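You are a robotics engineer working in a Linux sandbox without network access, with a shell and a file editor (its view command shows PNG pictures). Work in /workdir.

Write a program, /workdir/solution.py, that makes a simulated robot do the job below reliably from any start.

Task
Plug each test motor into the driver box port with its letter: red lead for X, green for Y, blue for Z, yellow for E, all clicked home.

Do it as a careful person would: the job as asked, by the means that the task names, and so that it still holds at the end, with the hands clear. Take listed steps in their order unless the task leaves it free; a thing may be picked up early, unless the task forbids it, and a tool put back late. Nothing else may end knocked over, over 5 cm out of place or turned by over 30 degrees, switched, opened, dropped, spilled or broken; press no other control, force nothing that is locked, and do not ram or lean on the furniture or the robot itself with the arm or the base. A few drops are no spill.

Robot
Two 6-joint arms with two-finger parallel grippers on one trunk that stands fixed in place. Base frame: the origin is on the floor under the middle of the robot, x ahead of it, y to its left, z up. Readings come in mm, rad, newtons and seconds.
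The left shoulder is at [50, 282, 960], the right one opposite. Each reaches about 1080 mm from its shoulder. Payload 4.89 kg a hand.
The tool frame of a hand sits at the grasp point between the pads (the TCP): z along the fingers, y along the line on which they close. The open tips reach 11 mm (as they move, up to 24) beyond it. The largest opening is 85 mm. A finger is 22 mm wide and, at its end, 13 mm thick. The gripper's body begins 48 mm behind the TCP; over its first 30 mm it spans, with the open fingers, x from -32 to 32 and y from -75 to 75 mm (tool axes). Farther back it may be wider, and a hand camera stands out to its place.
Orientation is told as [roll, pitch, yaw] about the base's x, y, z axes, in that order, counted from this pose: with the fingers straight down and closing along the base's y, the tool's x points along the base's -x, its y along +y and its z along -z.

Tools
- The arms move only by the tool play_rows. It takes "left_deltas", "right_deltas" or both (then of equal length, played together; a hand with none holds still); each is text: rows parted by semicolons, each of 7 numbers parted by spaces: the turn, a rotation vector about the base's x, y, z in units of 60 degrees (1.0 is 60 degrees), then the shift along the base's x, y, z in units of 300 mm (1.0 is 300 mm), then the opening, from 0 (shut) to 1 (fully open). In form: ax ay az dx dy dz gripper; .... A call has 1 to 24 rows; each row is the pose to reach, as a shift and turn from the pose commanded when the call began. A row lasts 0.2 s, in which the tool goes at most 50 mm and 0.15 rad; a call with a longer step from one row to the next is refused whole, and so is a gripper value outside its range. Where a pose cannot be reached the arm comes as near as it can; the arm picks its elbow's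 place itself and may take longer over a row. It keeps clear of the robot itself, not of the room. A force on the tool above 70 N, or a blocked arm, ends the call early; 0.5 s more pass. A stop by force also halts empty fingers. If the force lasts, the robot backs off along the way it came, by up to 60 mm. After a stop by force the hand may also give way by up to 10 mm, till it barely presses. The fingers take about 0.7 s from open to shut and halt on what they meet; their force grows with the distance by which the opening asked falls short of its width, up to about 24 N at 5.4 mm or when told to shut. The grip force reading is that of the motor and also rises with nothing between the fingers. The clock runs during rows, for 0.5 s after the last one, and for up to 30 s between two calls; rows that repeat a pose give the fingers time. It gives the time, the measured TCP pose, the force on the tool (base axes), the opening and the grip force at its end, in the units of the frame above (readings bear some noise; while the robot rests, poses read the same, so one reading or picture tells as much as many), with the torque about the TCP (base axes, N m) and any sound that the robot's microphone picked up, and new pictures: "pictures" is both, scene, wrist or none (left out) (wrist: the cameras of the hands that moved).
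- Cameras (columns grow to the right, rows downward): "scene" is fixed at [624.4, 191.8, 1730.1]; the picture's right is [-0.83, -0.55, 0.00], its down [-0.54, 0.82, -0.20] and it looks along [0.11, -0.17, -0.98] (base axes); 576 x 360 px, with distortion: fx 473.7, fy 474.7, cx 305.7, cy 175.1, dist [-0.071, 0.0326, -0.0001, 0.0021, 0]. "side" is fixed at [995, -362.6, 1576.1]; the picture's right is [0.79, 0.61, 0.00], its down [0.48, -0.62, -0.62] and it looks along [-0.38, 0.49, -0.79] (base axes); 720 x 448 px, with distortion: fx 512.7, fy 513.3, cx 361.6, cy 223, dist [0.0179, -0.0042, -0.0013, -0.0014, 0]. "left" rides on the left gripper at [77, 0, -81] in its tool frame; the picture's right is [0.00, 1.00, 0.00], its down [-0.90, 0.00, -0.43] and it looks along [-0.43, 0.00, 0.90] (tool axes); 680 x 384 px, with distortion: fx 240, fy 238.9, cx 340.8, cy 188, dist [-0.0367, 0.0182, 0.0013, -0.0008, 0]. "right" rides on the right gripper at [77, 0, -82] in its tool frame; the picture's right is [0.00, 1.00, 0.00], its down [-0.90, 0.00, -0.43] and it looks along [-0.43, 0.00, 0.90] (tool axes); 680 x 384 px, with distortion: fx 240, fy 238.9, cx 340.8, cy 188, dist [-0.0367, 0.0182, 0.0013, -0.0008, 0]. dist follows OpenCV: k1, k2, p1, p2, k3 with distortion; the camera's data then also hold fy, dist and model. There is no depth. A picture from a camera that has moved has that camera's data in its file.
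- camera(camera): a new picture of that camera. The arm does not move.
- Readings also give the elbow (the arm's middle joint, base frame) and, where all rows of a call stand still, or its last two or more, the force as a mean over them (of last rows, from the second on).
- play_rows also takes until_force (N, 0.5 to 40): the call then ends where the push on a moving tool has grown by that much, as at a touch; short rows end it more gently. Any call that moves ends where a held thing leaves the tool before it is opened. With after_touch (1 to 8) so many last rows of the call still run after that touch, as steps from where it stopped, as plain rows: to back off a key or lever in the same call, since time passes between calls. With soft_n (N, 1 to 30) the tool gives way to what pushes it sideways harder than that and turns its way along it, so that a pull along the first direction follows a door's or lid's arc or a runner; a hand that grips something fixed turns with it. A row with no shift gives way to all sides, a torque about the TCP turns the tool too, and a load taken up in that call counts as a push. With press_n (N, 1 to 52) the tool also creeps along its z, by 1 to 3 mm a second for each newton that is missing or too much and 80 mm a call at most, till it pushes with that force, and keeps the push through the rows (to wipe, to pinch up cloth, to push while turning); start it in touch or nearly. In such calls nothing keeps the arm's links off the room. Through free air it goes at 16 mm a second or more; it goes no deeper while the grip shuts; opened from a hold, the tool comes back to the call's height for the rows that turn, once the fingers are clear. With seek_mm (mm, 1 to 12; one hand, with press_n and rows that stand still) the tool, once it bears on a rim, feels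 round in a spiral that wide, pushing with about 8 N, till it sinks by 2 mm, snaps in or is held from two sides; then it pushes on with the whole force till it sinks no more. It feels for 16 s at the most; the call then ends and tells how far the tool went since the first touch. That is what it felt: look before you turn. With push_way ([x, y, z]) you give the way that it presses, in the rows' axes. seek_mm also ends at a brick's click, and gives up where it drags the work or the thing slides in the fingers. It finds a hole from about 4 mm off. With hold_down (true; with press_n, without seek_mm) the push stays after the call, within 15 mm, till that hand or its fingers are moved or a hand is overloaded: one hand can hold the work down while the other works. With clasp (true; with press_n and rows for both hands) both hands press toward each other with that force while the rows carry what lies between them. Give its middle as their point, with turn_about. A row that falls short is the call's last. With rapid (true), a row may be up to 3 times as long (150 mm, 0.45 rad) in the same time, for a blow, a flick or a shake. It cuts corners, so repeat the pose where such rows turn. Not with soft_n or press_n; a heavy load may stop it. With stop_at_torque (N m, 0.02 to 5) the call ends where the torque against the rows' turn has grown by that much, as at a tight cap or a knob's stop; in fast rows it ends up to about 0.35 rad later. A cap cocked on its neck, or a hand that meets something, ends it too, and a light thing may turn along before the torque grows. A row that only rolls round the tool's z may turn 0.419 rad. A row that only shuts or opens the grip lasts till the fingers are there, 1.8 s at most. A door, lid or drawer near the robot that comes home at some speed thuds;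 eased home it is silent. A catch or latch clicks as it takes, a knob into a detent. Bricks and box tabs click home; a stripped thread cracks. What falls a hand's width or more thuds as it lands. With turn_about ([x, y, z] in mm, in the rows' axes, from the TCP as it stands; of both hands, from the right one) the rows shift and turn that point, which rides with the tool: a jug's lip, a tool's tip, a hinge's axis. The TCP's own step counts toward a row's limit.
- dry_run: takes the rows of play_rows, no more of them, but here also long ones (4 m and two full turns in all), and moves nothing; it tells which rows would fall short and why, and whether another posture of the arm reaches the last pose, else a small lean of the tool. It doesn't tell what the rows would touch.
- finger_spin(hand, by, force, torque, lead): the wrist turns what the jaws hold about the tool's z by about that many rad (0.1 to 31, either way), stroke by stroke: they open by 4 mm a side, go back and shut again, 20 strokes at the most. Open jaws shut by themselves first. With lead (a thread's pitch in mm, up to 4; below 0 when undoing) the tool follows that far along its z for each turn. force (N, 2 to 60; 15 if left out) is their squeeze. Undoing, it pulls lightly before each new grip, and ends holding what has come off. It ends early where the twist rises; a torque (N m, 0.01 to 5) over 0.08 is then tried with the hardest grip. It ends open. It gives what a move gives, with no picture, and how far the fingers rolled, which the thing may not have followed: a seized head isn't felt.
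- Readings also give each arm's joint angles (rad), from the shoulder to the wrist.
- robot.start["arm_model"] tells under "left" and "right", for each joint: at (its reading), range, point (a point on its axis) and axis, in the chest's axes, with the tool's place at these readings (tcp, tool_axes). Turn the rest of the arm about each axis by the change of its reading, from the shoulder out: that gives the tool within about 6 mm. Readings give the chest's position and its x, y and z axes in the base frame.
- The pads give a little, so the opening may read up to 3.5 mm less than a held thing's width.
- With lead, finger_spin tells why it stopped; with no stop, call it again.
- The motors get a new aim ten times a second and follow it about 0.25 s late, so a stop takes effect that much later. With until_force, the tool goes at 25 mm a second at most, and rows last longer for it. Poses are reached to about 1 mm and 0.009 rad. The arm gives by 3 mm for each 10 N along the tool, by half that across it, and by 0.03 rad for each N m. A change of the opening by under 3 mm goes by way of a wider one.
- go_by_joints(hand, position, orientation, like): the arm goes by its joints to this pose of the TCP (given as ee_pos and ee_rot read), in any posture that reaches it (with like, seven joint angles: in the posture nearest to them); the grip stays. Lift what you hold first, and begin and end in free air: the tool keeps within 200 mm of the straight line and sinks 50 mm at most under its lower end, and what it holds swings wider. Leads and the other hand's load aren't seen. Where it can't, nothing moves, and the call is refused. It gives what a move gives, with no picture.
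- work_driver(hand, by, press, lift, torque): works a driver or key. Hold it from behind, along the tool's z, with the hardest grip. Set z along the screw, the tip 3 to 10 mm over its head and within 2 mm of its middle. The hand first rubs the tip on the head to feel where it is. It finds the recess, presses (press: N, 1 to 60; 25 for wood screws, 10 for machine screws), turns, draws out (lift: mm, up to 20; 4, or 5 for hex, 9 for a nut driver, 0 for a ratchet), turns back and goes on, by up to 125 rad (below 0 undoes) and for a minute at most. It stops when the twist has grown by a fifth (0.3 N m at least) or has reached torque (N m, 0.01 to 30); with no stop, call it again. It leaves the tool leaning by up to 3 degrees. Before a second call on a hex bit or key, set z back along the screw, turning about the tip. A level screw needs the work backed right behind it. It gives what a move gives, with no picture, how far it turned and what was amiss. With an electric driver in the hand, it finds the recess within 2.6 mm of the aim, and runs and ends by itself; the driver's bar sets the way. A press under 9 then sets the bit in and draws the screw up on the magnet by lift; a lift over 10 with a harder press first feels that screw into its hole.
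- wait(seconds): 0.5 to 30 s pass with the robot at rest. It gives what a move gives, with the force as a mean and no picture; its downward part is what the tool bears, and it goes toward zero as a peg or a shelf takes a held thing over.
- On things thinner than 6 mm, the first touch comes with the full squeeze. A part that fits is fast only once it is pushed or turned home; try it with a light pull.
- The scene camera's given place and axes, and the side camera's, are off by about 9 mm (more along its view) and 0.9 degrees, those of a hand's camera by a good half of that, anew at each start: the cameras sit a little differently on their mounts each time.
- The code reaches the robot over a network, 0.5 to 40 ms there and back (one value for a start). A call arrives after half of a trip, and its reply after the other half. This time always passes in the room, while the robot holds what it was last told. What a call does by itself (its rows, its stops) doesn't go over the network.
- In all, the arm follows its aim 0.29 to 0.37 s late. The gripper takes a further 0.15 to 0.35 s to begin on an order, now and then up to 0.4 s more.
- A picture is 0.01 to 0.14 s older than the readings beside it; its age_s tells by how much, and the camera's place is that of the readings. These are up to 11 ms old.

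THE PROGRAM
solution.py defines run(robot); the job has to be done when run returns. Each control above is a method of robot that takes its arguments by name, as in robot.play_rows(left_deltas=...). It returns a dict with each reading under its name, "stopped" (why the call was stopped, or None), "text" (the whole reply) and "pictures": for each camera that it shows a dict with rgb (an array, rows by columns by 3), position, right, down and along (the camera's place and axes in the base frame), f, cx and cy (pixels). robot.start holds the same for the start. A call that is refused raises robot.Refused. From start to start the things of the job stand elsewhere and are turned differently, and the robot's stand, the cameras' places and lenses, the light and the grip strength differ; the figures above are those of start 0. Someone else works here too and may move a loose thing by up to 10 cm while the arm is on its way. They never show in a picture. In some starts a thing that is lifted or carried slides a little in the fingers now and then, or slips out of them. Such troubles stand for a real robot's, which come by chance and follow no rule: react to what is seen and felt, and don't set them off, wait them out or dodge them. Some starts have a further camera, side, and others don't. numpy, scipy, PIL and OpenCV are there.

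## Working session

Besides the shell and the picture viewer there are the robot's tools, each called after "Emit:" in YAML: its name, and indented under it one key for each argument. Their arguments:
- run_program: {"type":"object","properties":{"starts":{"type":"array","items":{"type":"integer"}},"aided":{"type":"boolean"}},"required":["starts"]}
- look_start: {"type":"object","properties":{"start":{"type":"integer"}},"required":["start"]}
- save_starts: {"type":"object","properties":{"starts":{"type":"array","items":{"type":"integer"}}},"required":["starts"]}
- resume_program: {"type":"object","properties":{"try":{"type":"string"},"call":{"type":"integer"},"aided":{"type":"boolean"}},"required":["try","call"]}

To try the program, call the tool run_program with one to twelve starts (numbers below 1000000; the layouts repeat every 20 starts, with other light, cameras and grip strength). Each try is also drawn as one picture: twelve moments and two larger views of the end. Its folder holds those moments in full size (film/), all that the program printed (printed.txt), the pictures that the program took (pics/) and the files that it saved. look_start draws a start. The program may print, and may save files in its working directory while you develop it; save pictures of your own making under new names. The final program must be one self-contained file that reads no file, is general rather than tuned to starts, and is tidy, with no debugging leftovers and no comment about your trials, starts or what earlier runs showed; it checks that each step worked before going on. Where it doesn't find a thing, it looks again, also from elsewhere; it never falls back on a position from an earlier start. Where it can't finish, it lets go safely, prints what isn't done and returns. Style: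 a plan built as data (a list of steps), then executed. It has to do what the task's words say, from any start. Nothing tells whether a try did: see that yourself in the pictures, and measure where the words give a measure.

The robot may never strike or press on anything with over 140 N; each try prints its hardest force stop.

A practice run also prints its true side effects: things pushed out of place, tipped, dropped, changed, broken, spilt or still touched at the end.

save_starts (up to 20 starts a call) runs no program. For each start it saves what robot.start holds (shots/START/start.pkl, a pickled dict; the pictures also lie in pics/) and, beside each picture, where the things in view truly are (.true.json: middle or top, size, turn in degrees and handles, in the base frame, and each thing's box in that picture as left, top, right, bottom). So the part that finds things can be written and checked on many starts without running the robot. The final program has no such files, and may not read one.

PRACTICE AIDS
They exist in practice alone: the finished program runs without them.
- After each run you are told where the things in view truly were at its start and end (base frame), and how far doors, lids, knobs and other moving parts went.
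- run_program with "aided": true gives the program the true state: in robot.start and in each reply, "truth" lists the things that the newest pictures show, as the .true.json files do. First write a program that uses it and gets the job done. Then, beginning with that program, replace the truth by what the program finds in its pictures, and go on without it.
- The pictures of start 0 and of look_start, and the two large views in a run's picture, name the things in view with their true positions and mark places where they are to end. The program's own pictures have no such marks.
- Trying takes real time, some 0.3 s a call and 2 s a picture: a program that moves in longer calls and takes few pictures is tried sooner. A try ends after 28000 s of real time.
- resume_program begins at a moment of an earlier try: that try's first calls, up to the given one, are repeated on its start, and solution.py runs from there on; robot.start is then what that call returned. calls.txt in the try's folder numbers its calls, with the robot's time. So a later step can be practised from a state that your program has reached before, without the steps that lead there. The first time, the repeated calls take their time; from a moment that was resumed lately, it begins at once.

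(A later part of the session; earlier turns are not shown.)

```bash
cd /workdir && ls && cat build.sh && wc -l src/* && cat src/a_head.py src/b_rig.py
```

```text
ba0.py
build.sh
built.py
dev.py
e0.npy
exp_cal.py
explib.py
geo.py
layouts.py
meas0.py
meas1.py
meas2.py
pics
rigs.pkl
runs
shots
solution.py
src
start0
t1.py
t10.py
t11.py
t12.py
t13.py
t14.py
t2.py
t3.py
t4.py
t5.py
t6.py
t7.py
t8.py
t9.py
v
viz.py
#!/bin/bash
# build.sh dbg | final
cd /workdir
if [ "$1" = final ]; then cat src/[a-y]_*.py | grep -v '#DBG$' > solution.py; else cat src/[a-z]_*.py > solution.py; fi
python -c "import ast;ast.parse(open('solution.py').read())"; wc -l solution.py
  159 src/a_head.py
  201 src/b_rig.py
  192 src/c_leads.py
   93 src/e_arms.py
  176 src/f_grasps.py
  350 src/g_job.py
   47 src/z_debug.py
 1218 total
"""Plug four test motors into their driver box ports with the leads of their colours.

The rig is found in the pictures, its letters are read, and both hand cameras are calibrated on it. The job is then a
list of steps, one for each socket. Lengths are in mm. The rig's frame has its origin on the table under the middle of
the box's front, x into the sockets, y to the left and z up. A plug's frame has its origin in the middle of its
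coloured body, x toward its nose and z through a broad side. A hand's frame has its origin between the shut fingertips,
x away from the camera and z toward the wrist.
"""
import copy
import itertools
from dataclasses import dataclass
from functools import lru_cache

import cv2
import numpy as np
from scipy import ndimage, optimize
from scipy.sparse import coo_matrix, csgraph
from scipy.spatial.transform import Rotation

LEAD_OF = {"X": "red", "Y": "green", "Z": "blue", "E": "yellow"}
HANDS = ("left", "right")
SIDE = {"left": 1, "right": -1}

# The rig.
PORT_Y = (57.0, 19.0, -19.0, -57.0)
MOTOR_Y = (225.0, 150.0, -150.0, -225.0)
SOCKET_Z = 25.6
BOX_TOP = 54.0

# A lead.
BODY = np.array([12.0, 8.0, 6.0])  # half sizes
NOSE_TIP = 20.0
BOOT_END = -20.0
CABLE_LENGTH = 330.0

EX, EY, EZ = np.eye(3)


# ---------------------------------------------------------------- geometry

def turn(yaw=0.0, pitch=0.0, roll=0.0):
    """The rotation by these angles (degrees) about z, then the new y, then the new x."""
    return Rotation.from_euler("xyz", [roll, pitch, yaw], degrees=True).as_matrix()


def wrap(degrees):
    return (degrees + 180.0) % 360.0 - 180.0


@dataclass
class Pose:
    p: np.ndarray
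    R: np.ndarray

    def __matmul__(self, other):
        return Pose(self.p + self.R @ other.p, self.R @ other.R)

    def __call__(self, points):
        return np.asarray(points, float) @ self.R.T + self.p

    def inv(self):
        return Pose(-self.R.T @ self.p, self.R.T)

    def shifted(self, by):
        return Pose(self.p + by, self.R)

    def nudged(self, step):
        """This pose after a small shift (step[:3]) and turn (step[3:], rad) in its own axes."""
        return self @ Pose(np.asarray(step[:3], float), cv2.Rodrigues(np.asarray(step[3:], float))[0])

    def step_to(self, other):
        """The step for which nudged gives the other pose."""
        return np.r_[self.R.T @ (other.p - self.p), cv2.Rodrigues(self.R.T @ other.R)[0].ravel()]

    @property
    def heading(self):
        return np.degrees(np.arctan2(self.R[1, 0], self.R[0, 0]))


def place(x, y, z, yaw=0.0, pitch=0.0, roll=0.0):
    return Pose(np.array([x, y, z], float), turn(yaw, pitch, roll))


def corners(low, high):
    return np.array(list(itertools.product(*zip(low, high))), float)


def sample(image, uv, outside=0.0):
    """The image's values at these pixel places, interpolated."""
    flat = np.ascontiguousarray(uv, np.float32).reshape(-1, 2)
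    pad = -len(flat) % 1024
    grid = np.vstack([flat, np.zeros((pad, 2), np.float32)]).reshape(-1, 1024, 2)
    values = cv2.remap(image, grid, None, cv2.INTER_LINEAR, borderValue=(float(outside),) * 4)
    return values.reshape(-1, *image.shape[2:])[:len(flat)].reshape(uv.shape[:-1] + image.shape[2:])


def plane_grid(middle, right, down, width, height, scale):
    """Points of a rectangle in space, laid out as a picture with `scale` pixels a mm."""
    across = (np.arange(round(width * scale)) - (round(width * scale) - 1) / 2) / scale
    along = (np.arange(round(height * scale)) - (round(height * scale) - 1) / 2) / scale
    return np.asarray(middle, float) + across[None, :, None] * right + along[:, None, None] * down


# ---------------------------------------------------------------- pictures

def finger_parts(opening):
    """The corners (hand's frame) of each finger's pad, back, knuckle and inner link."""
    gap, rise = opening / 2, 13.0 * (max(opening - 12.0, 0.0) / 73.0) ** 2
    parts = [corners((-11, gap, rise), (11, gap + 8, rise + 8)),
             corners((-11, gap, rise + 8), (11, gap + 13, rise + 41)),
             corners((-13, gap, rise + 41), (13, gap + 31, rise + 62)),
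             np.vstack([corners((-17, gap, rise + 46), (17, gap + 15, rise + 46)),
                        corners((-19, 6, 116), (19, 21, 116))])]
    return parts + [part * [1, -1, 1] for part in parts]


class View:
    """One picture with its camera, placed in `frame`. A hand's picture also knows that hand's pose and opening."""

    def __init__(self, picture, frame, hand=None, pose=None, opening=None):
        self.rgb = np.asarray(picture["rgb"], np.float32)
        self.grey = self.rgb.mean(axis=2)
        u, _, vt = np.linalg.svd(np.array([picture["right"], picture["down"], picture["along"]], float).T)
        self.told = self.camera = frame.inv() @ Pose(np.array(picture["position"], float), u @ vt)
        self.focus = np.array([picture["f"], picture.get("fy", picture["f"])], float)
        self.centre = np.array([picture["cx"], picture["cy"]], float)
        self.dist = np.array(picture.get("dist", np.zeros(5)), float)
        self.hand, self.pose, self.opening = hand, pose, opening
        self.cache = {}
        self.correct(np.zeros(6))

    def correct(self, mount_error):
        """Apply the error of the camera's mount, and mark the pixels that the hand doesn't hide."""
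        self.camera = self.told.nudged(mount_error)
        self.open = np.ones(self.grey.shape, np.float32)
        if self.hand:
            for part in finger_parts(self.opening):
                outline = cv2.convexHull(np.round(self.project(self.pose(part))).astype(np.int32))
                cv2.fillConvexPoly(self.open, outline, 0.0)
        return self

    def whole(self):
        """This view with no pixel marked as hidden, for what lies between the fingers."""
        view = copy.copy(self)
        view.open = np.ones_like(self.open)
        return view

    def project(self, points, camera=None):
        """Pixel places of points; what is far out of view lands outside the picture."""
        camera = camera or self.camera
        local = (points - camera.p) @ camera.R
        depth = np.maximum(local[..., 2], 1.0)
        x, y = local[..., 0] / depth, local[..., 1] / depth
        k1, k2, p1, p2, k3 = self.dist
        r2 = np.minimum(x * x + y * y, 3.0)
        radial = 1 + r2 * (k1 + r2 * (k2 + r2 * k3))
        bent = np.stack([x * radial + 2 * p1 * x * y + p2 * (r2 + 2 * x * x),
                         y * radial + 2 * p2 * x * y + p1 * (r2 + 2 * y * y)], axis=-1)
        return np.clip(bent * self.focus + self.centre, -3000, 3000)


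# ---------------------------------------------------------------- the rig in pictures

STROKES = {"X": [(-1, -1, 1, 1), (1, -1, -1, 1)],
           "Y": [(-1, -1, 0, 0.1), (1, -1, 0, 0.1), (0, 0.1, 0, 1)],
           "Z": [(-0.9, -1, 0.9, -1), (0.9, -1, -0.9, 1), (-0.9, 1, 0.9, 1)],
           "E": [(-0.85, -1, -0.85, 1), (-0.85, -1, 0.95, -1), (-0.85, 0, 0.8, 0), (-0.85, 1, 0.95, 1)]}


def pattern(size, scale, ground, patches, letter=None, letter_height=0.0):
    """A grey drawing: rectangles (x, y, width, height, shade) and a letter on a ground, counted from its middle."""
    fine = 8
    shape = np.round(np.array(size) * scale).astype(int)
    image = np.full((shape[1] * fine, shape[0] * fine), ground, np.float32)

    def pixel(x, y):
        return tuple(int(round(v)) for v in (np.array([x, y]) * scale + shape / 2) * fine - 0.5)

    for x, y, width, height, shade in patches:
        cv2.rectangle(image, pixel(x - width / 2, y - height / 2), pixel(x + width / 2, y + height / 2), shade, -1)
    for x0, y0, x1, y1 in STROKES.get(letter, []):
        w, h = 0.36 * letter_height, 0.44 * letter_height
        cv2.line(image, pixel(x0 * w, y0 * h), pixel(x1 * w, y1 * h), 0.1, round(0.14 * letter_height * scale * fine))
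    return cv2.resize(image, tuple(shape), interpolation=cv2.INTER_AREA)


@dataclass
class Mark:
    """A flat patch of the rig with a known look."""
    kind: str
    middle: np.ndarray
    down: np.ndarray
    size: tuple
    ground: float
    patches: list
    letter_height: float = 0.0
    letter: str = None


def rig_marks():
    marks = []
    for y in PORT_Y:
        marks += [Mark("box top", np.array([18.0, y, BOX_TOP]), -EX, (30, 30), 0.35, [(0, 0, 23, 23, 1.0)], 17.0),
                  Mark("box front", np.array([-0.3, y, 43.8]), -EZ, (21, 18), 0.3, [(0, 0, 14.5, 13.5, 1.0)], 10.5),
                  Mark("port", np.array([-0.4, y, SOCKET_Z]), -EZ, (21, 14), 0.35,
                       [(0, 0, 15, 8.8, 0.7), (0, 0, 13, 6.8, 0.25)])]
    for y in MOTOR_Y:
        marks += [Mark("motor", np.array([11.6, y, 46.1]), -EZ, (16, 15), 0.8, [], 13.0),
                  Mark("housing", np.array([-0.3, y, SOCKET_Z]), -EZ, (21, 17), 1.0, [(0, 0, 14, 7.8, 0.25)])]
    return marks


def peak(scores):
    """The highest score and its place (column, row) from the middle, to a fraction of a pixel."""
    row, column = np.unravel_index(np.argmax(scores), scores.shape)
    at = np.array([column, row], float)
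    if not (0 < row < scores.shape[0] - 1 and 0 < column < scores.shape[1] - 1):
        return -1.0, at
    for axis, (a, b, c) in enumerate((scores[row, column - 1:column + 2], scores[row - 1:row + 2, column])):
        at[axis] += 0.5 * (a - c) / min(a - 2 * b + c, -1e-9)
    return float(scores[row, column]), at - (np.array(scores.shape[::-1]) - 1) / 2


def mark_scores(view, rig, mark, reach, scale, letter=None):
    """How well a mark matches at each place within `reach` of where it is expected; None if it can't be seen well."""
    right, down, middle = rig.R @ -EY, rig.R @ mark.down, rig(mark.middle)
    pixels = view.project(plane_grid(middle, right, down, *mark.size, 0.5))
    step = np.array([pixels[0, 1] - pixels[0, 0], pixels[1, 0] - pixels[0, 0]]) / 2
    facing = np.cross(down, right) @ (view.camera.p - middle) > 0
    if not facing or np.linalg.svd(step, compute_uv=False)[1] < 0.3 or sample(view.open, pixels).min() < 0.5:
        return None
    grid = plane_grid(middle, right, down, mark.size[0] + 2 * reach, mark.size[1] + 2 * reach, scale)
    drawn = pattern(mark.size, scale, mark.ground, mark.patches, letter or mark.letter, mark.letter_height)
    blur = np.minimum(0.7 / np.linalg.norm(step, axis=1), 2) * scale
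    drawn = cv2.GaussianBlur(drawn, (0, 0), sigmaX=blur[0], sigmaY=blur[1], borderType=cv2.BORDER_REPLICATE)
    return cv2.matchTemplate(sample(view.grey, view.project(grid)), drawn, cv2.TM_CCOEFF_NORMED)


def match_mark(view, rig, mark, reach, letter=None):
    """The score and pixel place of a mark near where it is expected."""
    scores = mark_scores(view, rig, mark, reach, 3.0, letter)
    if scores is None:
        return -1.0, None
    score, at = peak(scores)
    return score, view.project(rig(mark.middle + (at[0] * -EY + at[1] * mark.down) / 3.0))


def match_box(view, rig, marks):
    """Sightings of the box's marks, matched all together, for a camera that may be well off its told place."""
    shifts = np.array(list(itertools.product(np.arange(-16, 16.1, 1.0), repeat=3)))
    eye, seen, rows = rig.inv()(view.camera.p), [], []
    for mark in marks:
        scores = mark_scores(view, rig, mark, 36.0, 1.0) if mark.middle[1] in PORT_Y else None
        if scores is not None:
            normal, lines = np.cross(mark.down, EY), mark.middle + shifts - eye
            off = eye + lines * ((mark.middle - eye) @ normal / (lines @ normal))[:, None] - mark.middle
            rows.append(sample(scores, np.c_[off @ -EY, off @ mark.down] + 36.0))
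            seen.append(mark)
    if len(seen) < 4:
        return []
    best = np.argmax((np.maximum(rows, 0) ** 2).sum(axis=0))
    found = [(view, m, view.project(rig(m.middle + shifts[best]))) for m, row in zip(seen, rows) if row[best] > 0.45]
    return found if len(found) >= 4 else []


def spot_box(view):
    """The best match for the row of labels on the box in one picture: score, the row's middle and its heading."""
    scale, level = 0.6, view.camera.p[2] - 250.0 if view.hand else 800.0
    size = 900 if view.hand else 1100
    middle = np.r_[view.camera.p[:2] + view.camera.R[:2, 2] * 300 if view.hand else [850, 0], level]
    flat = sample(view.grey, view.project(plane_grid(middle, -EY, -EX, size, size, scale)), view.grey.mean())
    best = (-1.0, None, None)
    for yaw in range(-36, 37, 6):
        spin = cv2.getRotationMatrix2D(((len(flat) - 1) / 2,) * 2, -yaw, 1.0)
        turned = cv2.warpAffine(flat, spin, flat.shape, borderValue=float(flat.mean()))
        for zoom in 1.06 ** (np.arange(-10, 10) if view.hand else np.arange(-3, 4)):
            drawn = pattern((160, 40), scale * zoom, 0.3, [(y, 0, w, h, shade) for y in PORT_Y
                                                           for w, h, shade in ((23, 23, 1.0), (11, 16, 0.6))])
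            score, at = peak(cv2.matchTemplate(turned, drawn, cv2.TM_CCOEFF_NORMED))
            if score > best[0]:
                seen = middle + turn(yaw) @ np.array([-at[1], -at[0], 0]) / scale
                best = (score, view.camera.p + (seen - view.camera.p) / zoom, yaw)
    return best


def find_rig(views, lone=False):
    """The rig's rough pose, where two sight lines to the box meet or, with `lone`, from the best picture alone."""
    spots = [(view, *spot_box(view)) for view in views]
    spots = sorted((s for s in spots if s[1] > 0.6), key=lambda s: -s[1])
    from_labels = place(-18.0, 0, -BOX_TOP)
    for pair in itertools.combinations(spots, 2):
        weights = []
        for view, _, point, _ in pair:
            line = (point - view.camera.p) / np.linalg.norm(point - view.camera.p)
            weights.append(np.eye(3) - 0.99 * np.outer(line, line))
        meet = np.linalg.solve(sum(weights), sum(w @ s[2] for w, s in zip(weights, pair)))
        if all(np.sqrt((meet - s[2]) @ w @ (meet - s[2])) < 20 for w, s in zip(weights, pair)):
            return place(*meet, np.mean([s[3] for s in pair])) @ from_labels
    return place(*spots[0][2], spots[0][3]) @ from_labels if lone and spots else None


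def read_letters(views, rig, marks):
    """Give each label its letter; each letter is there once on the box and once on a motor. Tells the least margin."""
    margin = 1.0
    for kinds, places in ((("box top", "box front"), PORT_Y), (("motor",), MOTOR_Y)):
        votes = np.zeros((4, 4))
        for k, y in enumerate(places):
            rows = []
            for mark, view in itertools.product([m for m in marks if m.kind in kinds and m.middle[1] == y], views):
                found = [match_mark(view, rig, mark, 2.0, letter) for letter in LEAD_OF]
                if max(score for score, _ in found) > 0.6:
                    rows.append([max(score, 0.0) for score, _ in found])
            if rows:
                votes[k] = np.mean(rows, axis=0)
        ranked = sorted(itertools.permutations(range(4)), key=lambda order: -votes[range(4), order].sum())
        margin = min(margin, votes[range(4), ranked[0]].sum() - votes[range(4), ranked[1]].sum())
        for mark in marks:
            if mark.kind in kinds:
                mark.letter = list(LEAD_OF)[ranked[0][places.index(mark.middle[1])]]
    return margin


def adjust(sightings, rig, mounts):
    """The rig's pose and the mount errors that best explain the sightings (view, mark, pixel), and the misfit left."""
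    groups = [(view, np.array([m.middle for v, m, _ in sightings if v is view]),
               np.array([uv for v, _, uv in sightings if v is view])) for view in {s[0] for s in sightings}]
    spread = np.r_[[50, 50, 50, 10], [5, 5, 5, 0.008, 0.008, 0.008] * 2]

    def misfit(x, tolerance):
        errors, moved = {"left": x[4:10], "right": x[10:]}, rig @ place(*x[:4])
        off = np.concatenate([(view.project(moved(points), view.told.nudged(errors[view.hand])) - seen).ravel()
                              for view, points, seen in groups])
        return np.r_[tolerance * np.arcsinh(off / tolerance) / 0.3, x / spread]

    x = np.r_[np.zeros(4), mounts["left"], mounts["right"]]
    for tolerance in (3.0, 0.3):
        fit = optimize.least_squares(misfit, x, x_scale=spread, args=(tolerance,))
        x = fit.x
    return rig @ place(*x[:4]), {"left": x[4:10], "right": x[10:]}, 0.3 * np.median(abs(fit.fun[:-len(x)]))


def calibrate(views, rig, marks):
    """The rig's pose and the hand cameras' mount errors from close pictures of it; None if they don't fit."""
    mounts = {hand: np.zeros(6) for hand in HANDS}
    for stage, reach in enumerate((None, 6.0, 3.0, 2.0)):
        if stage == 2 and read_letters(views, rig, marks) < 0.1:
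            return None
        if stage == 0:
            sightings = [sighting for view in views for sighting in match_box(view, rig, marks)]
        else:
            known = [mark for mark in marks if mark.patches or mark.letter]
            found = [(view, mark, *match_mark(view, rig, mark, reach)) for view in views for mark in known]
            sightings = [(view, mark, uv) for view, mark, score, uv in found if score > (0.5 if stage == 1 else 0.7)]
        if len(sightings) < 8:
            return None
        rig, mounts, misfit = adjust(sightings, rig, mounts)
        for view in views:
            view.correct(mounts[view.hand])
    enough = all(sum(view.hand == hand for view, _, _ in sightings) >= 15 for hand in HANDS)
    return (rig, mounts) if enough and misfit < 0.5 else None
```

```bash
cd /workdir && cat src/c_leads.py src/e_arms.py
```

```text
# ---------------------------------------------------------------- the leads in pictures

# Tints are log(red / green) and log(blue / green); DULL lies between grey and wood.
TINT = {"red": (1.04, -0.08), "green": (-0.67, -0.87), "blue": (-0.45, 0.53), "yellow": (0.12, -1.22)}
DULL = np.array([0.08, -0.18])
ROUNDING = 1.0  # of the body's edges
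NOSE = (np.array([12.0, -6, -3]), np.array([NOSE_TIP, 6, 3]))
BOOT = (np.array([-26.0, -4, -4]), np.array([-12.0, 4, 4]))
INSIDE = np.array(list(itertools.product((-9, -4.5, 0, 4.5, 9), (-5, 0, 5), (-1, 4.5))), float)
BESIDE = np.array(list(itertools.product((-8, 0, 8), (-17, 17), (2,))), float)


@dataclass
class Plug:
    colour: str
    pose: Pose
    score: float = 1.0


def colour_map(view, colour):
    """For each pixel, from 0 to 1, how much it shows this lead's colour."""
    if colour not in view.cache:
        logs = np.log(view.rgb + 10)
        tint, aim = logs[..., ::2] - logs[..., 1:2] - DULL, TINT[colour] - DULL
        along, across = tint @ aim / (aim @ aim), abs(tint @ [aim[1], -aim[0]]) / (aim @ aim)
        strength = along - 3 * np.maximum(across - 0.05 - 0.3 * along, 0)
        view.cache[colour] = np.clip((strength - 0.27) / 0.3, 0, 1).astype(np.float32)
    return view.cache[colour]


def colour_at(views, colour, points):
    """How much of the colour each view shows at these points; NaN where it can't see them."""
    pixels = [view.project(points) for view in views]
    return np.array([np.where(sample(view.open, uv) > 0.5, sample(colour_map(view, colour), uv), np.nan)
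                     for view, uv in zip(views, pixels)])


def agreed(values):
    """The least of the views' values; 0 where none has one."""
    return np.nan_to_num(np.fmin.reduce(values, axis=0))


def behind(box, eye, points):
    """Which points a box (low and high corner) hides from an eye."""
    line = points - eye
    cuts = (np.array(box)[:, None] - eye) / np.where(abs(line) < 1e-9, 1e-9, line)
    enter, leave = cuts.min(axis=0).max(axis=-1), cuts.max(axis=0).min(axis=-1)
    return (enter < leave) & (enter < 1)


def outline(view, pose):
    """Points (plug's frame) on the body's outline in a view, with their pixel places and outward directions."""
    eye, core = pose.inv()(view.camera.p), BODY - ROUNDING
    points, runs = [], []
    for axis in range(3):
        a, b = (axis + 1) % 3, (axis + 2) % 3
        for sign_a, sign_b in itertools.product((-1, 1), repeat=2):
            if (sign_a * eye[a] > core[a]) != (sign_b * eye[b] > core[b]):
                for t in np.linspace(-0.8, 0.8, round(core[axis] * 0.8) + 1):
                    points.append(core * np.roll([t, sign_a, sign_b], axis))
                    runs.append(np.eye(3)[axis])
    points, runs = np.array(points), np.array(runs)
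    pixels = view.project(pose(points))
    run = view.project(pose(points + runs)) - pixels
    length = np.linalg.norm(run, axis=1)
    out = run[:, ::-1] * [1, -1] / np.maximum(length, 1e-6)[:, None]
    out *= np.sign(((pixels - view.project(pose.p)) * out).sum(axis=1))[:, None]
    keep = ~behind(NOSE, eye, points) & ~behind(BOOT, eye, points) & (length > 0.3 * length.max())
    return points[keep], pixels[keep], out[keep]


def find_edges(view, colour, pose, reach):
    """Where the coloured body's edge lies, within `reach` mm of the outline at this pose."""
    points, pixels, out = outline(view, pose)
    scale = view.focus[0] / np.linalg.norm(pose.p - view.camera.p)
    pixels = pixels + out * ROUNDING * scale
    half = max(round(reach * scale * 2), 2)
    steps = np.arange(-half - 5, half + 6) / 2
    profile = sample(colour_map(view, colour), pixels[:, None] + steps[:, None] * out[:, None])
    drop = ndimage.correlate1d(profile, np.r_[np.ones(5), 0, -np.ones(5)] / 5, axis=1)[:, 5:-5]
    best = np.argmax(drop - 0.15 * abs(steps[5:-5]) / steps[-6], axis=1)
    found, good = pixels + steps[5 + best, None] * out, drop.max(axis=1) > 0.4
    # The edge is then set where half of the colour is gone, which is the same place on any background.
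    for _ in range(2):
        rgb = sample(view.rgb, found[:, None] + np.arange(-2.5, 2.6, 0.5)[:, None] * out[:, None])
        chroma = rgb - rgb.mean(axis=2, keepdims=True)
        outer = chroma[:, -2:].mean(axis=1, keepdims=True)
        contrast = chroma[:, :2].mean(axis=1, keepdims=True) - outer
        share = ((chroma - outer) * contrast).sum(axis=2) / ((contrast ** 2).sum(axis=2) + 1)
        found = found + (np.clip(share, 0, 1).mean(axis=1) - 0.5)[:, None] * 5.5 * out
    good &= sample(view.open, found + 2 * out) > 0.5
    return points[good], (found - out * ROUNDING * scale)[good], out[good]


def fit_plug(views, colour, pose, spread, prior=None):
    """The pose that fits the body's outline to the pictures, within a spread (mm, degrees) of the prior."""
    prior, spread = prior or pose, np.r_[spread[:3], np.radians(spread[3:])]
    for reach in (4.0, 2.0, 1.0):
        edges = [(view, *find_edges(view, colour, pose, reach)) for view in views]

        def misfit(step):
            moved = prior.nudged(step)
            off = [((view.project(moved(points)) - found) * out).sum(axis=1) for view, points, found, out in edges]
            return np.r_[np.arcsinh(np.concatenate(off) / (0.25 * reach)) * 0.4 * reach, step / spread]

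        pose = prior.nudged(optimize.least_squares(misfit, prior.step_to(pose), x_scale=spread, xtol=1e-3).x)
    return pose


def likeness(views, colour, poses):
    """For each pose, how well the body is filled with its colour, and how well a white nose and a black boot show."""
    points = np.array([pose(np.vstack([INSIDE, BESIDE])) for pose in poses])
    shown = colour_at(views, colour, points)
    fill = agreed(shown[..., :len(INSIDE)]).mean(axis=1) - 0.5 * agreed(shown[..., len(INSIDE):]).mean(axis=1)
    tips = np.array([pose([[17.5, -2.5, 2], [17.5, 2.5, 2], [-16, 0, 1.5], [-18, 0, 1]]) for pose in poses])
    white, black = [], []
    for view in views:
        level = np.median(sample(view.rgb, view.project(points[:, :len(INSIDE)])).max(axis=2), axis=1) + 10
        pixels = view.project(tips)
        rgb = sample(view.rgb, pixels) / level[:, None, None]
        seen = sample(view.open, pixels) > 0.5
        white.append((np.clip((rgb.min(axis=2) - 0.55) / 0.3, 0, 1) * seen)[:, :2].mean(axis=1))
        black.append((np.clip((0.7 - rgb.max(axis=2)) / 0.3, 0, 1) * seen)[:, 2:].mean(axis=1))
    return fill, (np.max(white, axis=0) + np.max(black, axis=0)) / 2


def search_plug(views, colour, poses):
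    fill, ends = likeness(views, colour, poses)
    return poses[int(np.argmax(fill + 0.4 * ends))]


def find_plugs(views, colour):
    """The lead's plugs that show in these pictures of the whole work area: two at most."""
    grids = np.array([plane_grid([-115, 0, z], -EY, -EX, 840, 380, 0.5) for z in (8, 17, 26, 36)])
    solid = ndimage.uniform_filter(agreed(colour_at(views, colour, grids)), (1, 6, 6))
    solid[ndimage.uniform_filter(solid, (1, 25, 25)) > 0.55] = 0
    solid -= 0.004 * grids[..., 2]
    plugs = []
    for _ in range(6):
        best = np.unravel_index(np.argmax(solid), solid.shape)
        if solid[best] < 0.45:
            break
        x, y, z = grids[best]
        solid[:, np.linalg.norm(grids[0, ..., :2] - [x, y], axis=-1) < 15] = 0
        pose = search_plug(views, colour, [place(x, y, z - 2, yaw) @ place(along, 0, 0)
                                           for yaw in range(-180, 180, 12) for along in (-4, 0, 4)])
        pose = fit_plug(views, colour, pose, (6, 6, 4, 3, 4, 20))
        (fill, _), (ends, turned) = likeness(views, colour, [pose, pose @ place(0, 0, 0, 180)])
        if turned > ends:
            pose, ends = pose @ place(0, 0, 0, 180), turned
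        if fill > 0.55 and ends > 0.25 and all(np.linalg.norm(pose.p - other.pose.p) > 12 for other in plugs):
            plugs.append(Plug(colour, pose, fill + 0.5 * ends))
    return sorted(plugs, key=lambda plug: -plug.score)[:2]


def trace_cable(views, colour, start, end=None):
    """Points 5 mm apart along a lead's cable, from one place to another or else as far as the cable shows."""
    grid = plane_grid([-115, 0, 3], -EY, -EX, 840, 380, 0.4)
    values = colour_at(views, colour, grid)
    shown = np.nansum(values, axis=0) / np.maximum(np.isfinite(values).sum(axis=0), 1)
    cost, index = 1 / (0.04 + shown.ravel()), np.arange(shown.size).reshape(shown.shape)
    pairs = [(index[:, :-1], index[:, 1:]), (index[:-1], index[1:]), (index[:-1, :-1], index[1:, 1:]),
             (index[:-1, 1:], index[1:, :-1])]
    a, b = (np.concatenate([pair[k].ravel() for pair in pairs]) for k in (0, 1))
    places = grid.reshape(-1, 3)
    weights = np.linalg.norm(places[a] - places[b], axis=1) * (cost[a] + cost[b]) / 2

    def nearest(point):
        return int(np.argmin(np.linalg.norm(places[:, :2] - point[:2], axis=1)))

    far, before = csgraph.dijkstra(coo_matrix((weights, (a, b)), (shown.size,) * 2).tocsr(), False, nearest(start), True)
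    chain = [int(np.argmax(far * (shown.ravel() > 0.45) * (far < 1100))) if end is None else nearest(end)]
    while before[chain[-1]] >= 0:
        chain.append(before[chain[-1]])
    path = ndimage.gaussian_filter1d(places[chain[::-1]], 2.0, axis=0, mode="nearest")
    along = np.r_[0, np.cumsum(np.linalg.norm(np.diff(path, axis=0), axis=1))]
    return np.array([np.interp(np.arange(0, along[-1], 5.0), along, axis) for axis in path.T]).T


def lead_pixels(views, colours, points):
    """For each view, how many of these points show one of the colours."""
    return np.max([np.nan_to_num(colour_at(views, colour, points)) > 0.5 for colour in colours], axis=0).sum(axis=-1)


def cables_at(views, colour, pose, length, inner, outer, height):
    """Whether another lead shows, in all views, in the strips on both sides of a pose's x axis."""
    strips = np.mgrid[length[0]:length[1] + 1:2.0, inner:outer + 1:1.5, height:height + 1].reshape(3, -1).T
    points = pose(np.vstack([strips, strips * [1, -1, 1]]))
    seeing = [view for view in views if sample(view.open, view.project(points)).mean() > 0.6]
    return bool(seeing) and lead_pixels(seeing, [other for other in TINT if other != colour], points).min() >= 3


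# ---------------------------------------------------------------- the arms

class Arms:
    """The robot's two hands, led and read in the rig's frame once that is known."""

    TO_TCP = place(0, 0, 24.0)

    def __init__(self, robot):
        self.robot, self.reply = robot, robot.start
        self.frame = place(0, 0, 0)
        self.pops = 0
        self.mounts = {hand: np.zeros(6) for hand in HANDS}
        self.grip = {hand: min(self.opening(hand), 85.0) for hand in HANDS}

    def pose(self, hand):
        tcp = Pose(np.array(self.reply[hand + "_ee_pos"], float),
                   Rotation.from_euler("xyz", self.reply[hand + "_ee_rot"]).as_matrix())
        return self.frame.inv() @ tcp @ self.TO_TCP.inv()

    def opening(self, hand):
        return self.reply[hand + "_opening"]

    def force(self, hand):
        return np.array(self.reply.get(hand + "_mean force", self.reply[hand + "_force"]), float) @ self.frame.R

    def heard(self, sound):
        return any(line.startswith("heard") and sound in line for line in self.reply["text"].splitlines())

    def views(self):
        """The pictures of the last reply."""
        return [View(picture, self.frame, name, self.pose(name), self.opening(name)).correct(self.mounts[name])
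                if name in HANDS else View(picture, self.frame) for name, picture in self.reply["pictures"].items()]

    def strain(self, hand, pose):
        """How hard a pose is for an arm: 0 when easy, 1 at the end of its reach, its wrist's turn or the free room."""
        foot = np.add(self.reply["chest position"], self.robot.start["arm_model"][hand]["point"][0])
        at = self.frame @ pose
        wrist = at([0, 0, 266.0]) - foot
        bearing = np.degrees(np.arctan2(wrist[1], wrist[0]) + SIDE[hand] * np.arcsin(127.0 / np.hypot(*wrist[:2])))
        across = turn(bearing) @ EY
        link = np.cross(across, at.R[:, 2])
        forearm_end = wrist + SIDE[hand] * 127.0 * across - 100.0 * link / np.linalg.norm(link)
        return max((np.linalg.norm(forearm_end) - 745) / 60, (abs(at.heading - bearing) - 125) / 35,
                   (abs(self.frame.inv()(foot + forearm_end)[1]) - 405) / 40, 0.0)

    def row(self, hand, aim):
        """The row that takes a hand from where it is read to be to a pose."""
        now, aim = self.pose(hand) @ self.TO_TCP, aim @ self.TO_TCP
        spin = self.frame.R @ cv2.Rodrigues(aim.R @ now.R.T)[0].ravel() / np.radians(60)
        return " ".join(f"{v:.5f}" for v in (*spin, *(self.frame.R @ (aim.p - now.p) / 300), self.grip[hand] / 85))

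    def move(self, paths, pace=42.0, rest=1, **options):
        """Lead hands in step through their poses, `pace` mm a row, and rest for some rows. Tells why it was stopped."""
        at, track = {hand: self.pose(hand) for hand in paths}, []
        for goals in zip(*paths.values()):
            steps = {hand: at[hand].step_to(goal) for hand, goal in zip(paths, goals)}
            count = int(max(max(np.linalg.norm(s[:3]) / pace, np.linalg.norm(s[3:]) / 0.13) for s in steps.values())) + 1
            track += [{hand: at[hand].nudged(steps[hand] * (k + 1) / count) for hand in paths} for k in range(count)]
            at = dict(zip(paths, goals))
        track += track[-1:] * rest
        calls = np.array_split(track, (len(track) + 23) // 24)
        for part in calls:
            rows = {hand + "_deltas": "; ".join(self.row(hand, aims[hand]) for aims in part) for hand in paths}
            wanted = {name: value for name, value in options.items() if name != "pictures" or part is calls[-1]}
            self.reply = self.robot.play_rows(**rows, **wanted)
            self.pops += self.heard("pop")
            trace(self, paths, options)  #DBG
            if self.reply["stopped"]:
                break
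        return self.reply["stopped"]

    def off_by(self, hand, goal):
        """How far a hand is from a pose, a turn counting as the shift that it gives 30 mm away."""
        return np.linalg.norm(self.pose(hand).step_to(goal) * [1, 1, 1, 30, 30, 30])

    def reach(self, goals, within, **options):
        """Bring hands to their goals through free air, making up what they fall short. Tells if they got there."""
        for _ in range(4):
            astray = {hand: [goal] for hand, goal in goals.items() if self.off_by(hand, goal) > within}
            if not astray or self.move(astray, **options):
                break
        return all(self.off_by(hand, goal) <= 2 * within for hand, goal in goals.items())

    def look(self, *hands):
        """New pictures from these hands' cameras."""
        self.move({hand: [self.pose(hand)] for hand in hands}, rest=0, pictures="wrist")
        return [view for view in self.views() if view.hand in hands]

    def set_grip(self, hand, opening, rest=3, **options):
        self.grip[hand] = opening
        return self.move({hand: [self.pose(hand)]}, rest=rest, **options)
```

```bash
cd /workdir && cat src/f_grasps.py
```

```text
# ---------------------------------------------------------------- where the fingers can go

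RIG_BOXES = [((1, -266, 0), (115, 266, 12)), ((0, -81, 0), (71, 81, BOX_TOP))]
RIG_BOXES += [((x0, y - half, 0), (x1, y + half, top)) for y in MOTOR_Y
              for x0, x1, half, top in ((0, 12, 12, 37), (6, 60, 28, 16), (11, 55, 22, 59), (23, 41, 9, 86))]
WORK_AREA = (np.array([-215.0, -285.0]), np.array([-45.0, 285.0]))


@dataclass
class Socket:
    name: str
    colour: str
    y: float
    clicked: bool = False

    @property
    def seat(self):
        """The pose of a plug that is home."""
        return place(-BODY[0], self.y, SOCKET_Z)

    def holds(self, pose):
        """Whether a plug at this pose has its nose in the socket."""
        return bool((abs(self.seat.inv()(pose.p)) < [8, 4, 5]).all()) and abs(pose.heading) < 20


@dataclass
class Grasp:
    """A way to take hold: `kind` is "sides" or "ends" of a plug's body, or "cable". `path` moves what is held aside."""
    kind: str
    hand: str
    pose: Pose
    opening: float
    cost: float
    path: list = None


@lru_cache
def hand_points(opening):
    """Points on the outside of a hand, in its own frame."""
    gap = opening / 2
    profile = np.array([(11, gap, 12), (11, gap, 0), (11, gap + 6.5, 0), (11, gap + 6.5, 7), (11, gap + 13, 8),
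                        (11, gap + 13, 40), (13, gap + 30, 42), (18, gap + 31, 60), (19, 70, 95), (19, 72, 122)])
    edge = np.vstack([np.linspace(a, b, int(np.linalg.norm(b - a) / 6) + 1, endpoint=False)
                      for a, b in zip(profile, profile[1:])])
    fingers = [edge * [across, side, 1] for across in (-1, -0.33, 0.33, 1) for side in (-1, 1)]
    return np.vstack(fingers + [np.mgrid[-97:56:19.0, -45:46:15.0, 104:105].reshape(3, -1).T])


def distance_to(boxes, points):
    """The least distance from points to boxes; below zero inside one."""
    boxes = np.array(boxes, float)
    out = np.maximum(boxes[:, None, 0] - points, points - boxes[:, None, 1])
    return (np.linalg.norm(np.maximum(out, 0), axis=2) + np.minimum(out.max(axis=2), 0)).min()


def lowered(pose, opening, floor):
    """The hand's pose moved up or down till its lowest point is at this height."""
    return pose.shifted(EZ * (floor - pose(hand_points(opening))[:, 2].min()))


def levelled(pose):
    """A lying plug's pose without the small tilts that pictures can't tell."""
    pitch = np.degrees(np.arcsin(-pose.R[2, 0]))
    return place(*pose.p[:2], pose.p[2] if pose.p[2] > 8 else BODY[2], pose.heading, pitch if abs(pitch) > 6 else 0)


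def outside(point):
    """How far a place lies outside the work area."""
    return np.linalg.norm(point[:2] - np.clip(point[:2], *WORK_AREA))


def cheapest(options):
    return min((option for option in options if option), key=lambda option: option.cost, default=None)


class Scene:
    """What the last pictures show of the leads, and the grasps that it leaves room for."""

    def __init__(self, arms, sockets, views, loose):
        self.arms, self.sockets, self.views, self.loose = arms, sockets, views, loose
        self.boxes = RIG_BOXES + [((x0, s.y - half, 0), (0, s.y + half, top)) for s in sockets if s.clicked
                                  for x0, half, top in ((-33, 8, 32), (-50, 3, 27))]

    def room(self, pose, opening, but=None):
        """How near a hand at this pose comes to the rig or to a plug other than `but`."""
        points = pose(hand_points(opening))
        near = [plug for plug in self.loose if plug is not but and np.linalg.norm(plug.pose.p - pose.p) < 70]
        return min([distance_to(self.boxes, points)]
                   + [distance_to([((BOOT_END, -8, -40), (NOSE_TIP, 8, 6))], plug.pose.inv()(points)) for plug in near])

    def covered(self, plug):
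        """Whether another lead's cable lies across a plug, where the fingers would catch it."""
        def shows(length, inner, outer, height):
            return cables_at(self.views, plug.colour, levelled(plug.pose), length, inner, outer, height)

        over_an_end = shows((13, 19), 0, 3, 5) or shows((-20, -13), 0, 1, 5)
        return shows((-11, 9), 0, 4, 8) or (over_an_end and shows((-13, 9), 10, 19, 4))

    def by_sides(self, plug, socket, hands=HANDS, at=None):
        """The best grasp for bringing a plug to a socket, or for doing so if it lay `at` another pose."""
        lying = at or levelled(plug.pose)
        beside = cables_at(self.views, plug.colour, lying, (-14, 12), 10, 20, -4)
        floor = max(lying.p[2] - 4.5, 5.0 if beside else 1.5)
        options = []
        for lean, roll, opening in itertools.product((20, 12, 28), (0, -8, 8), (27.0, 22.0)):
            hold = place(-1.5, 0, 0, 0, -lean, roll)
            pose = lowered(lying @ hold, opening, floor)
            room = self.room(pose, opening, plug)
            for hand in hands if room > 2 else ():
                strain = max(self.arms.strain(hand, p) for p in (pose, socket.seat @ place(0, 0, 0, 0, -lean)))
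                awkward = abs(lean - (12 if beside else 20)) / 20 + abs(roll) / 8 + (opening < 25) / 2 + beside
                crossing = max(-SIDE[hand] * (pose.p[1] + socket.y), 0) / 200
                if strain < 1:
                    options.append(Grasp("sides", hand, pose, opening, awkward + crossing + strain + 4 / room))
        return cheapest(options)

    def resting_cost(self, plug, socket, pose):
        """How unfit a place is for leaving a plug there, to be taken by its sides next."""
        room = min(self.room(lowered(pose @ place(-1.5, 0, 0, 0, -20), 27.0, 1.5), 27.0, plug),
                   *(np.linalg.norm(other.pose.p - pose.p) - 30 for other in self.loose if other is not plug), 12)
        cables = cables_at(self.views, plug.colour, pose, (-20, 20), 0, 22, -4)
        seated = [s for s in self.sockets if s.colour == plug.colour and s.clicked]
        taut = max([np.linalg.norm(pose([BOOT_END, 0, 0]) - [-50, s.y, 0]) - CABLE_LENGTH + 50 for s in seated] + [0])
        strain = min(max(self.arms.strain(hand, p @ place(0, 0, 0, 0, -25)) for p in (pose, socket.seat))
                     for hand in HANDS)
        return (12 - room) / 3 + cables + outside(pose.p) / 10 + taut / 5 + 3 * max(strain - 0.6, 0)

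    def by_ends(self, plug, socket, hands=HANDS):
        """The best grasp across a plug's length, over its nose and boot, with a path to a place with more room."""
        lying, options = levelled(plug.pose), []
        for yaw, lean, back in itertools.product((-90, 90), (0, 7, 14, 21), (0, 3, 6)):
            pose = lying @ place(0, 0, 0, yaw) @ place(-back, 0, 3.3, 0, -lean)
            room = self.room(pose, 32.0, plug)
            for hand in hands if room > 1.2 else ():
                strain = self.arms.strain(hand, pose)
                if strain < 1:
                    cost = lean / 15 + back / 6 + strain + 3 / room + abs(pose.heading) / 90
                    options.append(Grasp("ends", hand, pose, 32.0, cost))
        grasp = cheapest(options)
        if grasp:
            shifts = itertools.product((-85, -70, -55, -40, -25, 0, 25), (-40, -20, 0, 20, 40))
            yaws = (0, -np.sign(lying.heading) * max(abs(lying.heading) - 105, 15))
            spots = [place(lying.p[0] + x, lying.p[1] + y, BODY[2], lying.heading + yaw)
                     for x, y in shifts for yaw in yaws if np.hypot(x, y) > 22]
            spots = [spot for spot in spots if self.arms.strain(grasp.hand, spot @ lying.inv() @ grasp.pose) < 1]
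            if not spots:
                return None
            spot = min(spots, key=lambda spot: self.resting_cost(plug, socket, spot) + 0.012 * np.linalg.norm(
                lying.step_to(spot) * [1, 1, 0, 0, 0, 30]))
            end = spot @ lying.inv() @ grasp.pose
            grasp.path = [grasp.pose.shifted(14 * EZ), end.shifted(14 * EZ), end]
        return grasp

    def by_cable(self, plug, socket, cable, skip=()):
        """The best grasp on a cable (points from its plug on), with a pull that brings the plug to the grasped place."""
        options = []
        for k in range(5, min(len(cable) - 3, 38), 2):
            line = cable[k - 2] - cable[k + 2]
            at = place(*cable[k][:2], BODY[2], np.degrees(np.arctan2(line[1], line[0])))
            if (outside(at.p) > 15 or any(np.linalg.norm(at.p - point) < 15 for point in skip)
                    or cables_at(self.views, plug.colour, at, (-14, 14), 0, 16, -3)):
                continue
            resting = self.resting_cost(plug, socket, at)
            for hand, about, lean, swerve in itertools.product(HANDS, (0, 180), (0, 12), (0, -25, 25, -50, 50)):
                pose = lowered(at @ place(0, 0, 0, about, -lean), 18.0, 0.5)
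                pull = turn(swerve) @ at.R[:, 0] * -(5.0 * k + 25)
                end = Pose(pose.p + pull, turn(swerve) @ pose.R)
                strain = max(self.arms.strain(hand, p) for p in (pose, end))
                if strain < 1 and outside(end.p) < 10 and self.room(pose, 18.0) > 2.5:
                    path = [pose.shifted(14 * EZ), end.shifted(14 * EZ), end.shifted(5 * EZ)]
                    if min(distance_to(self.boxes, p(hand_points(18.0))) for p in path) > 2.5:
                        cost = k / 10 + resting + strain + lean / 20 + abs(swerve) / 40 + abs(pose.heading) / 180
                        options.append(Grasp("cable", hand, pose, 18.0, cost, path))
        return cheapest(options)
```

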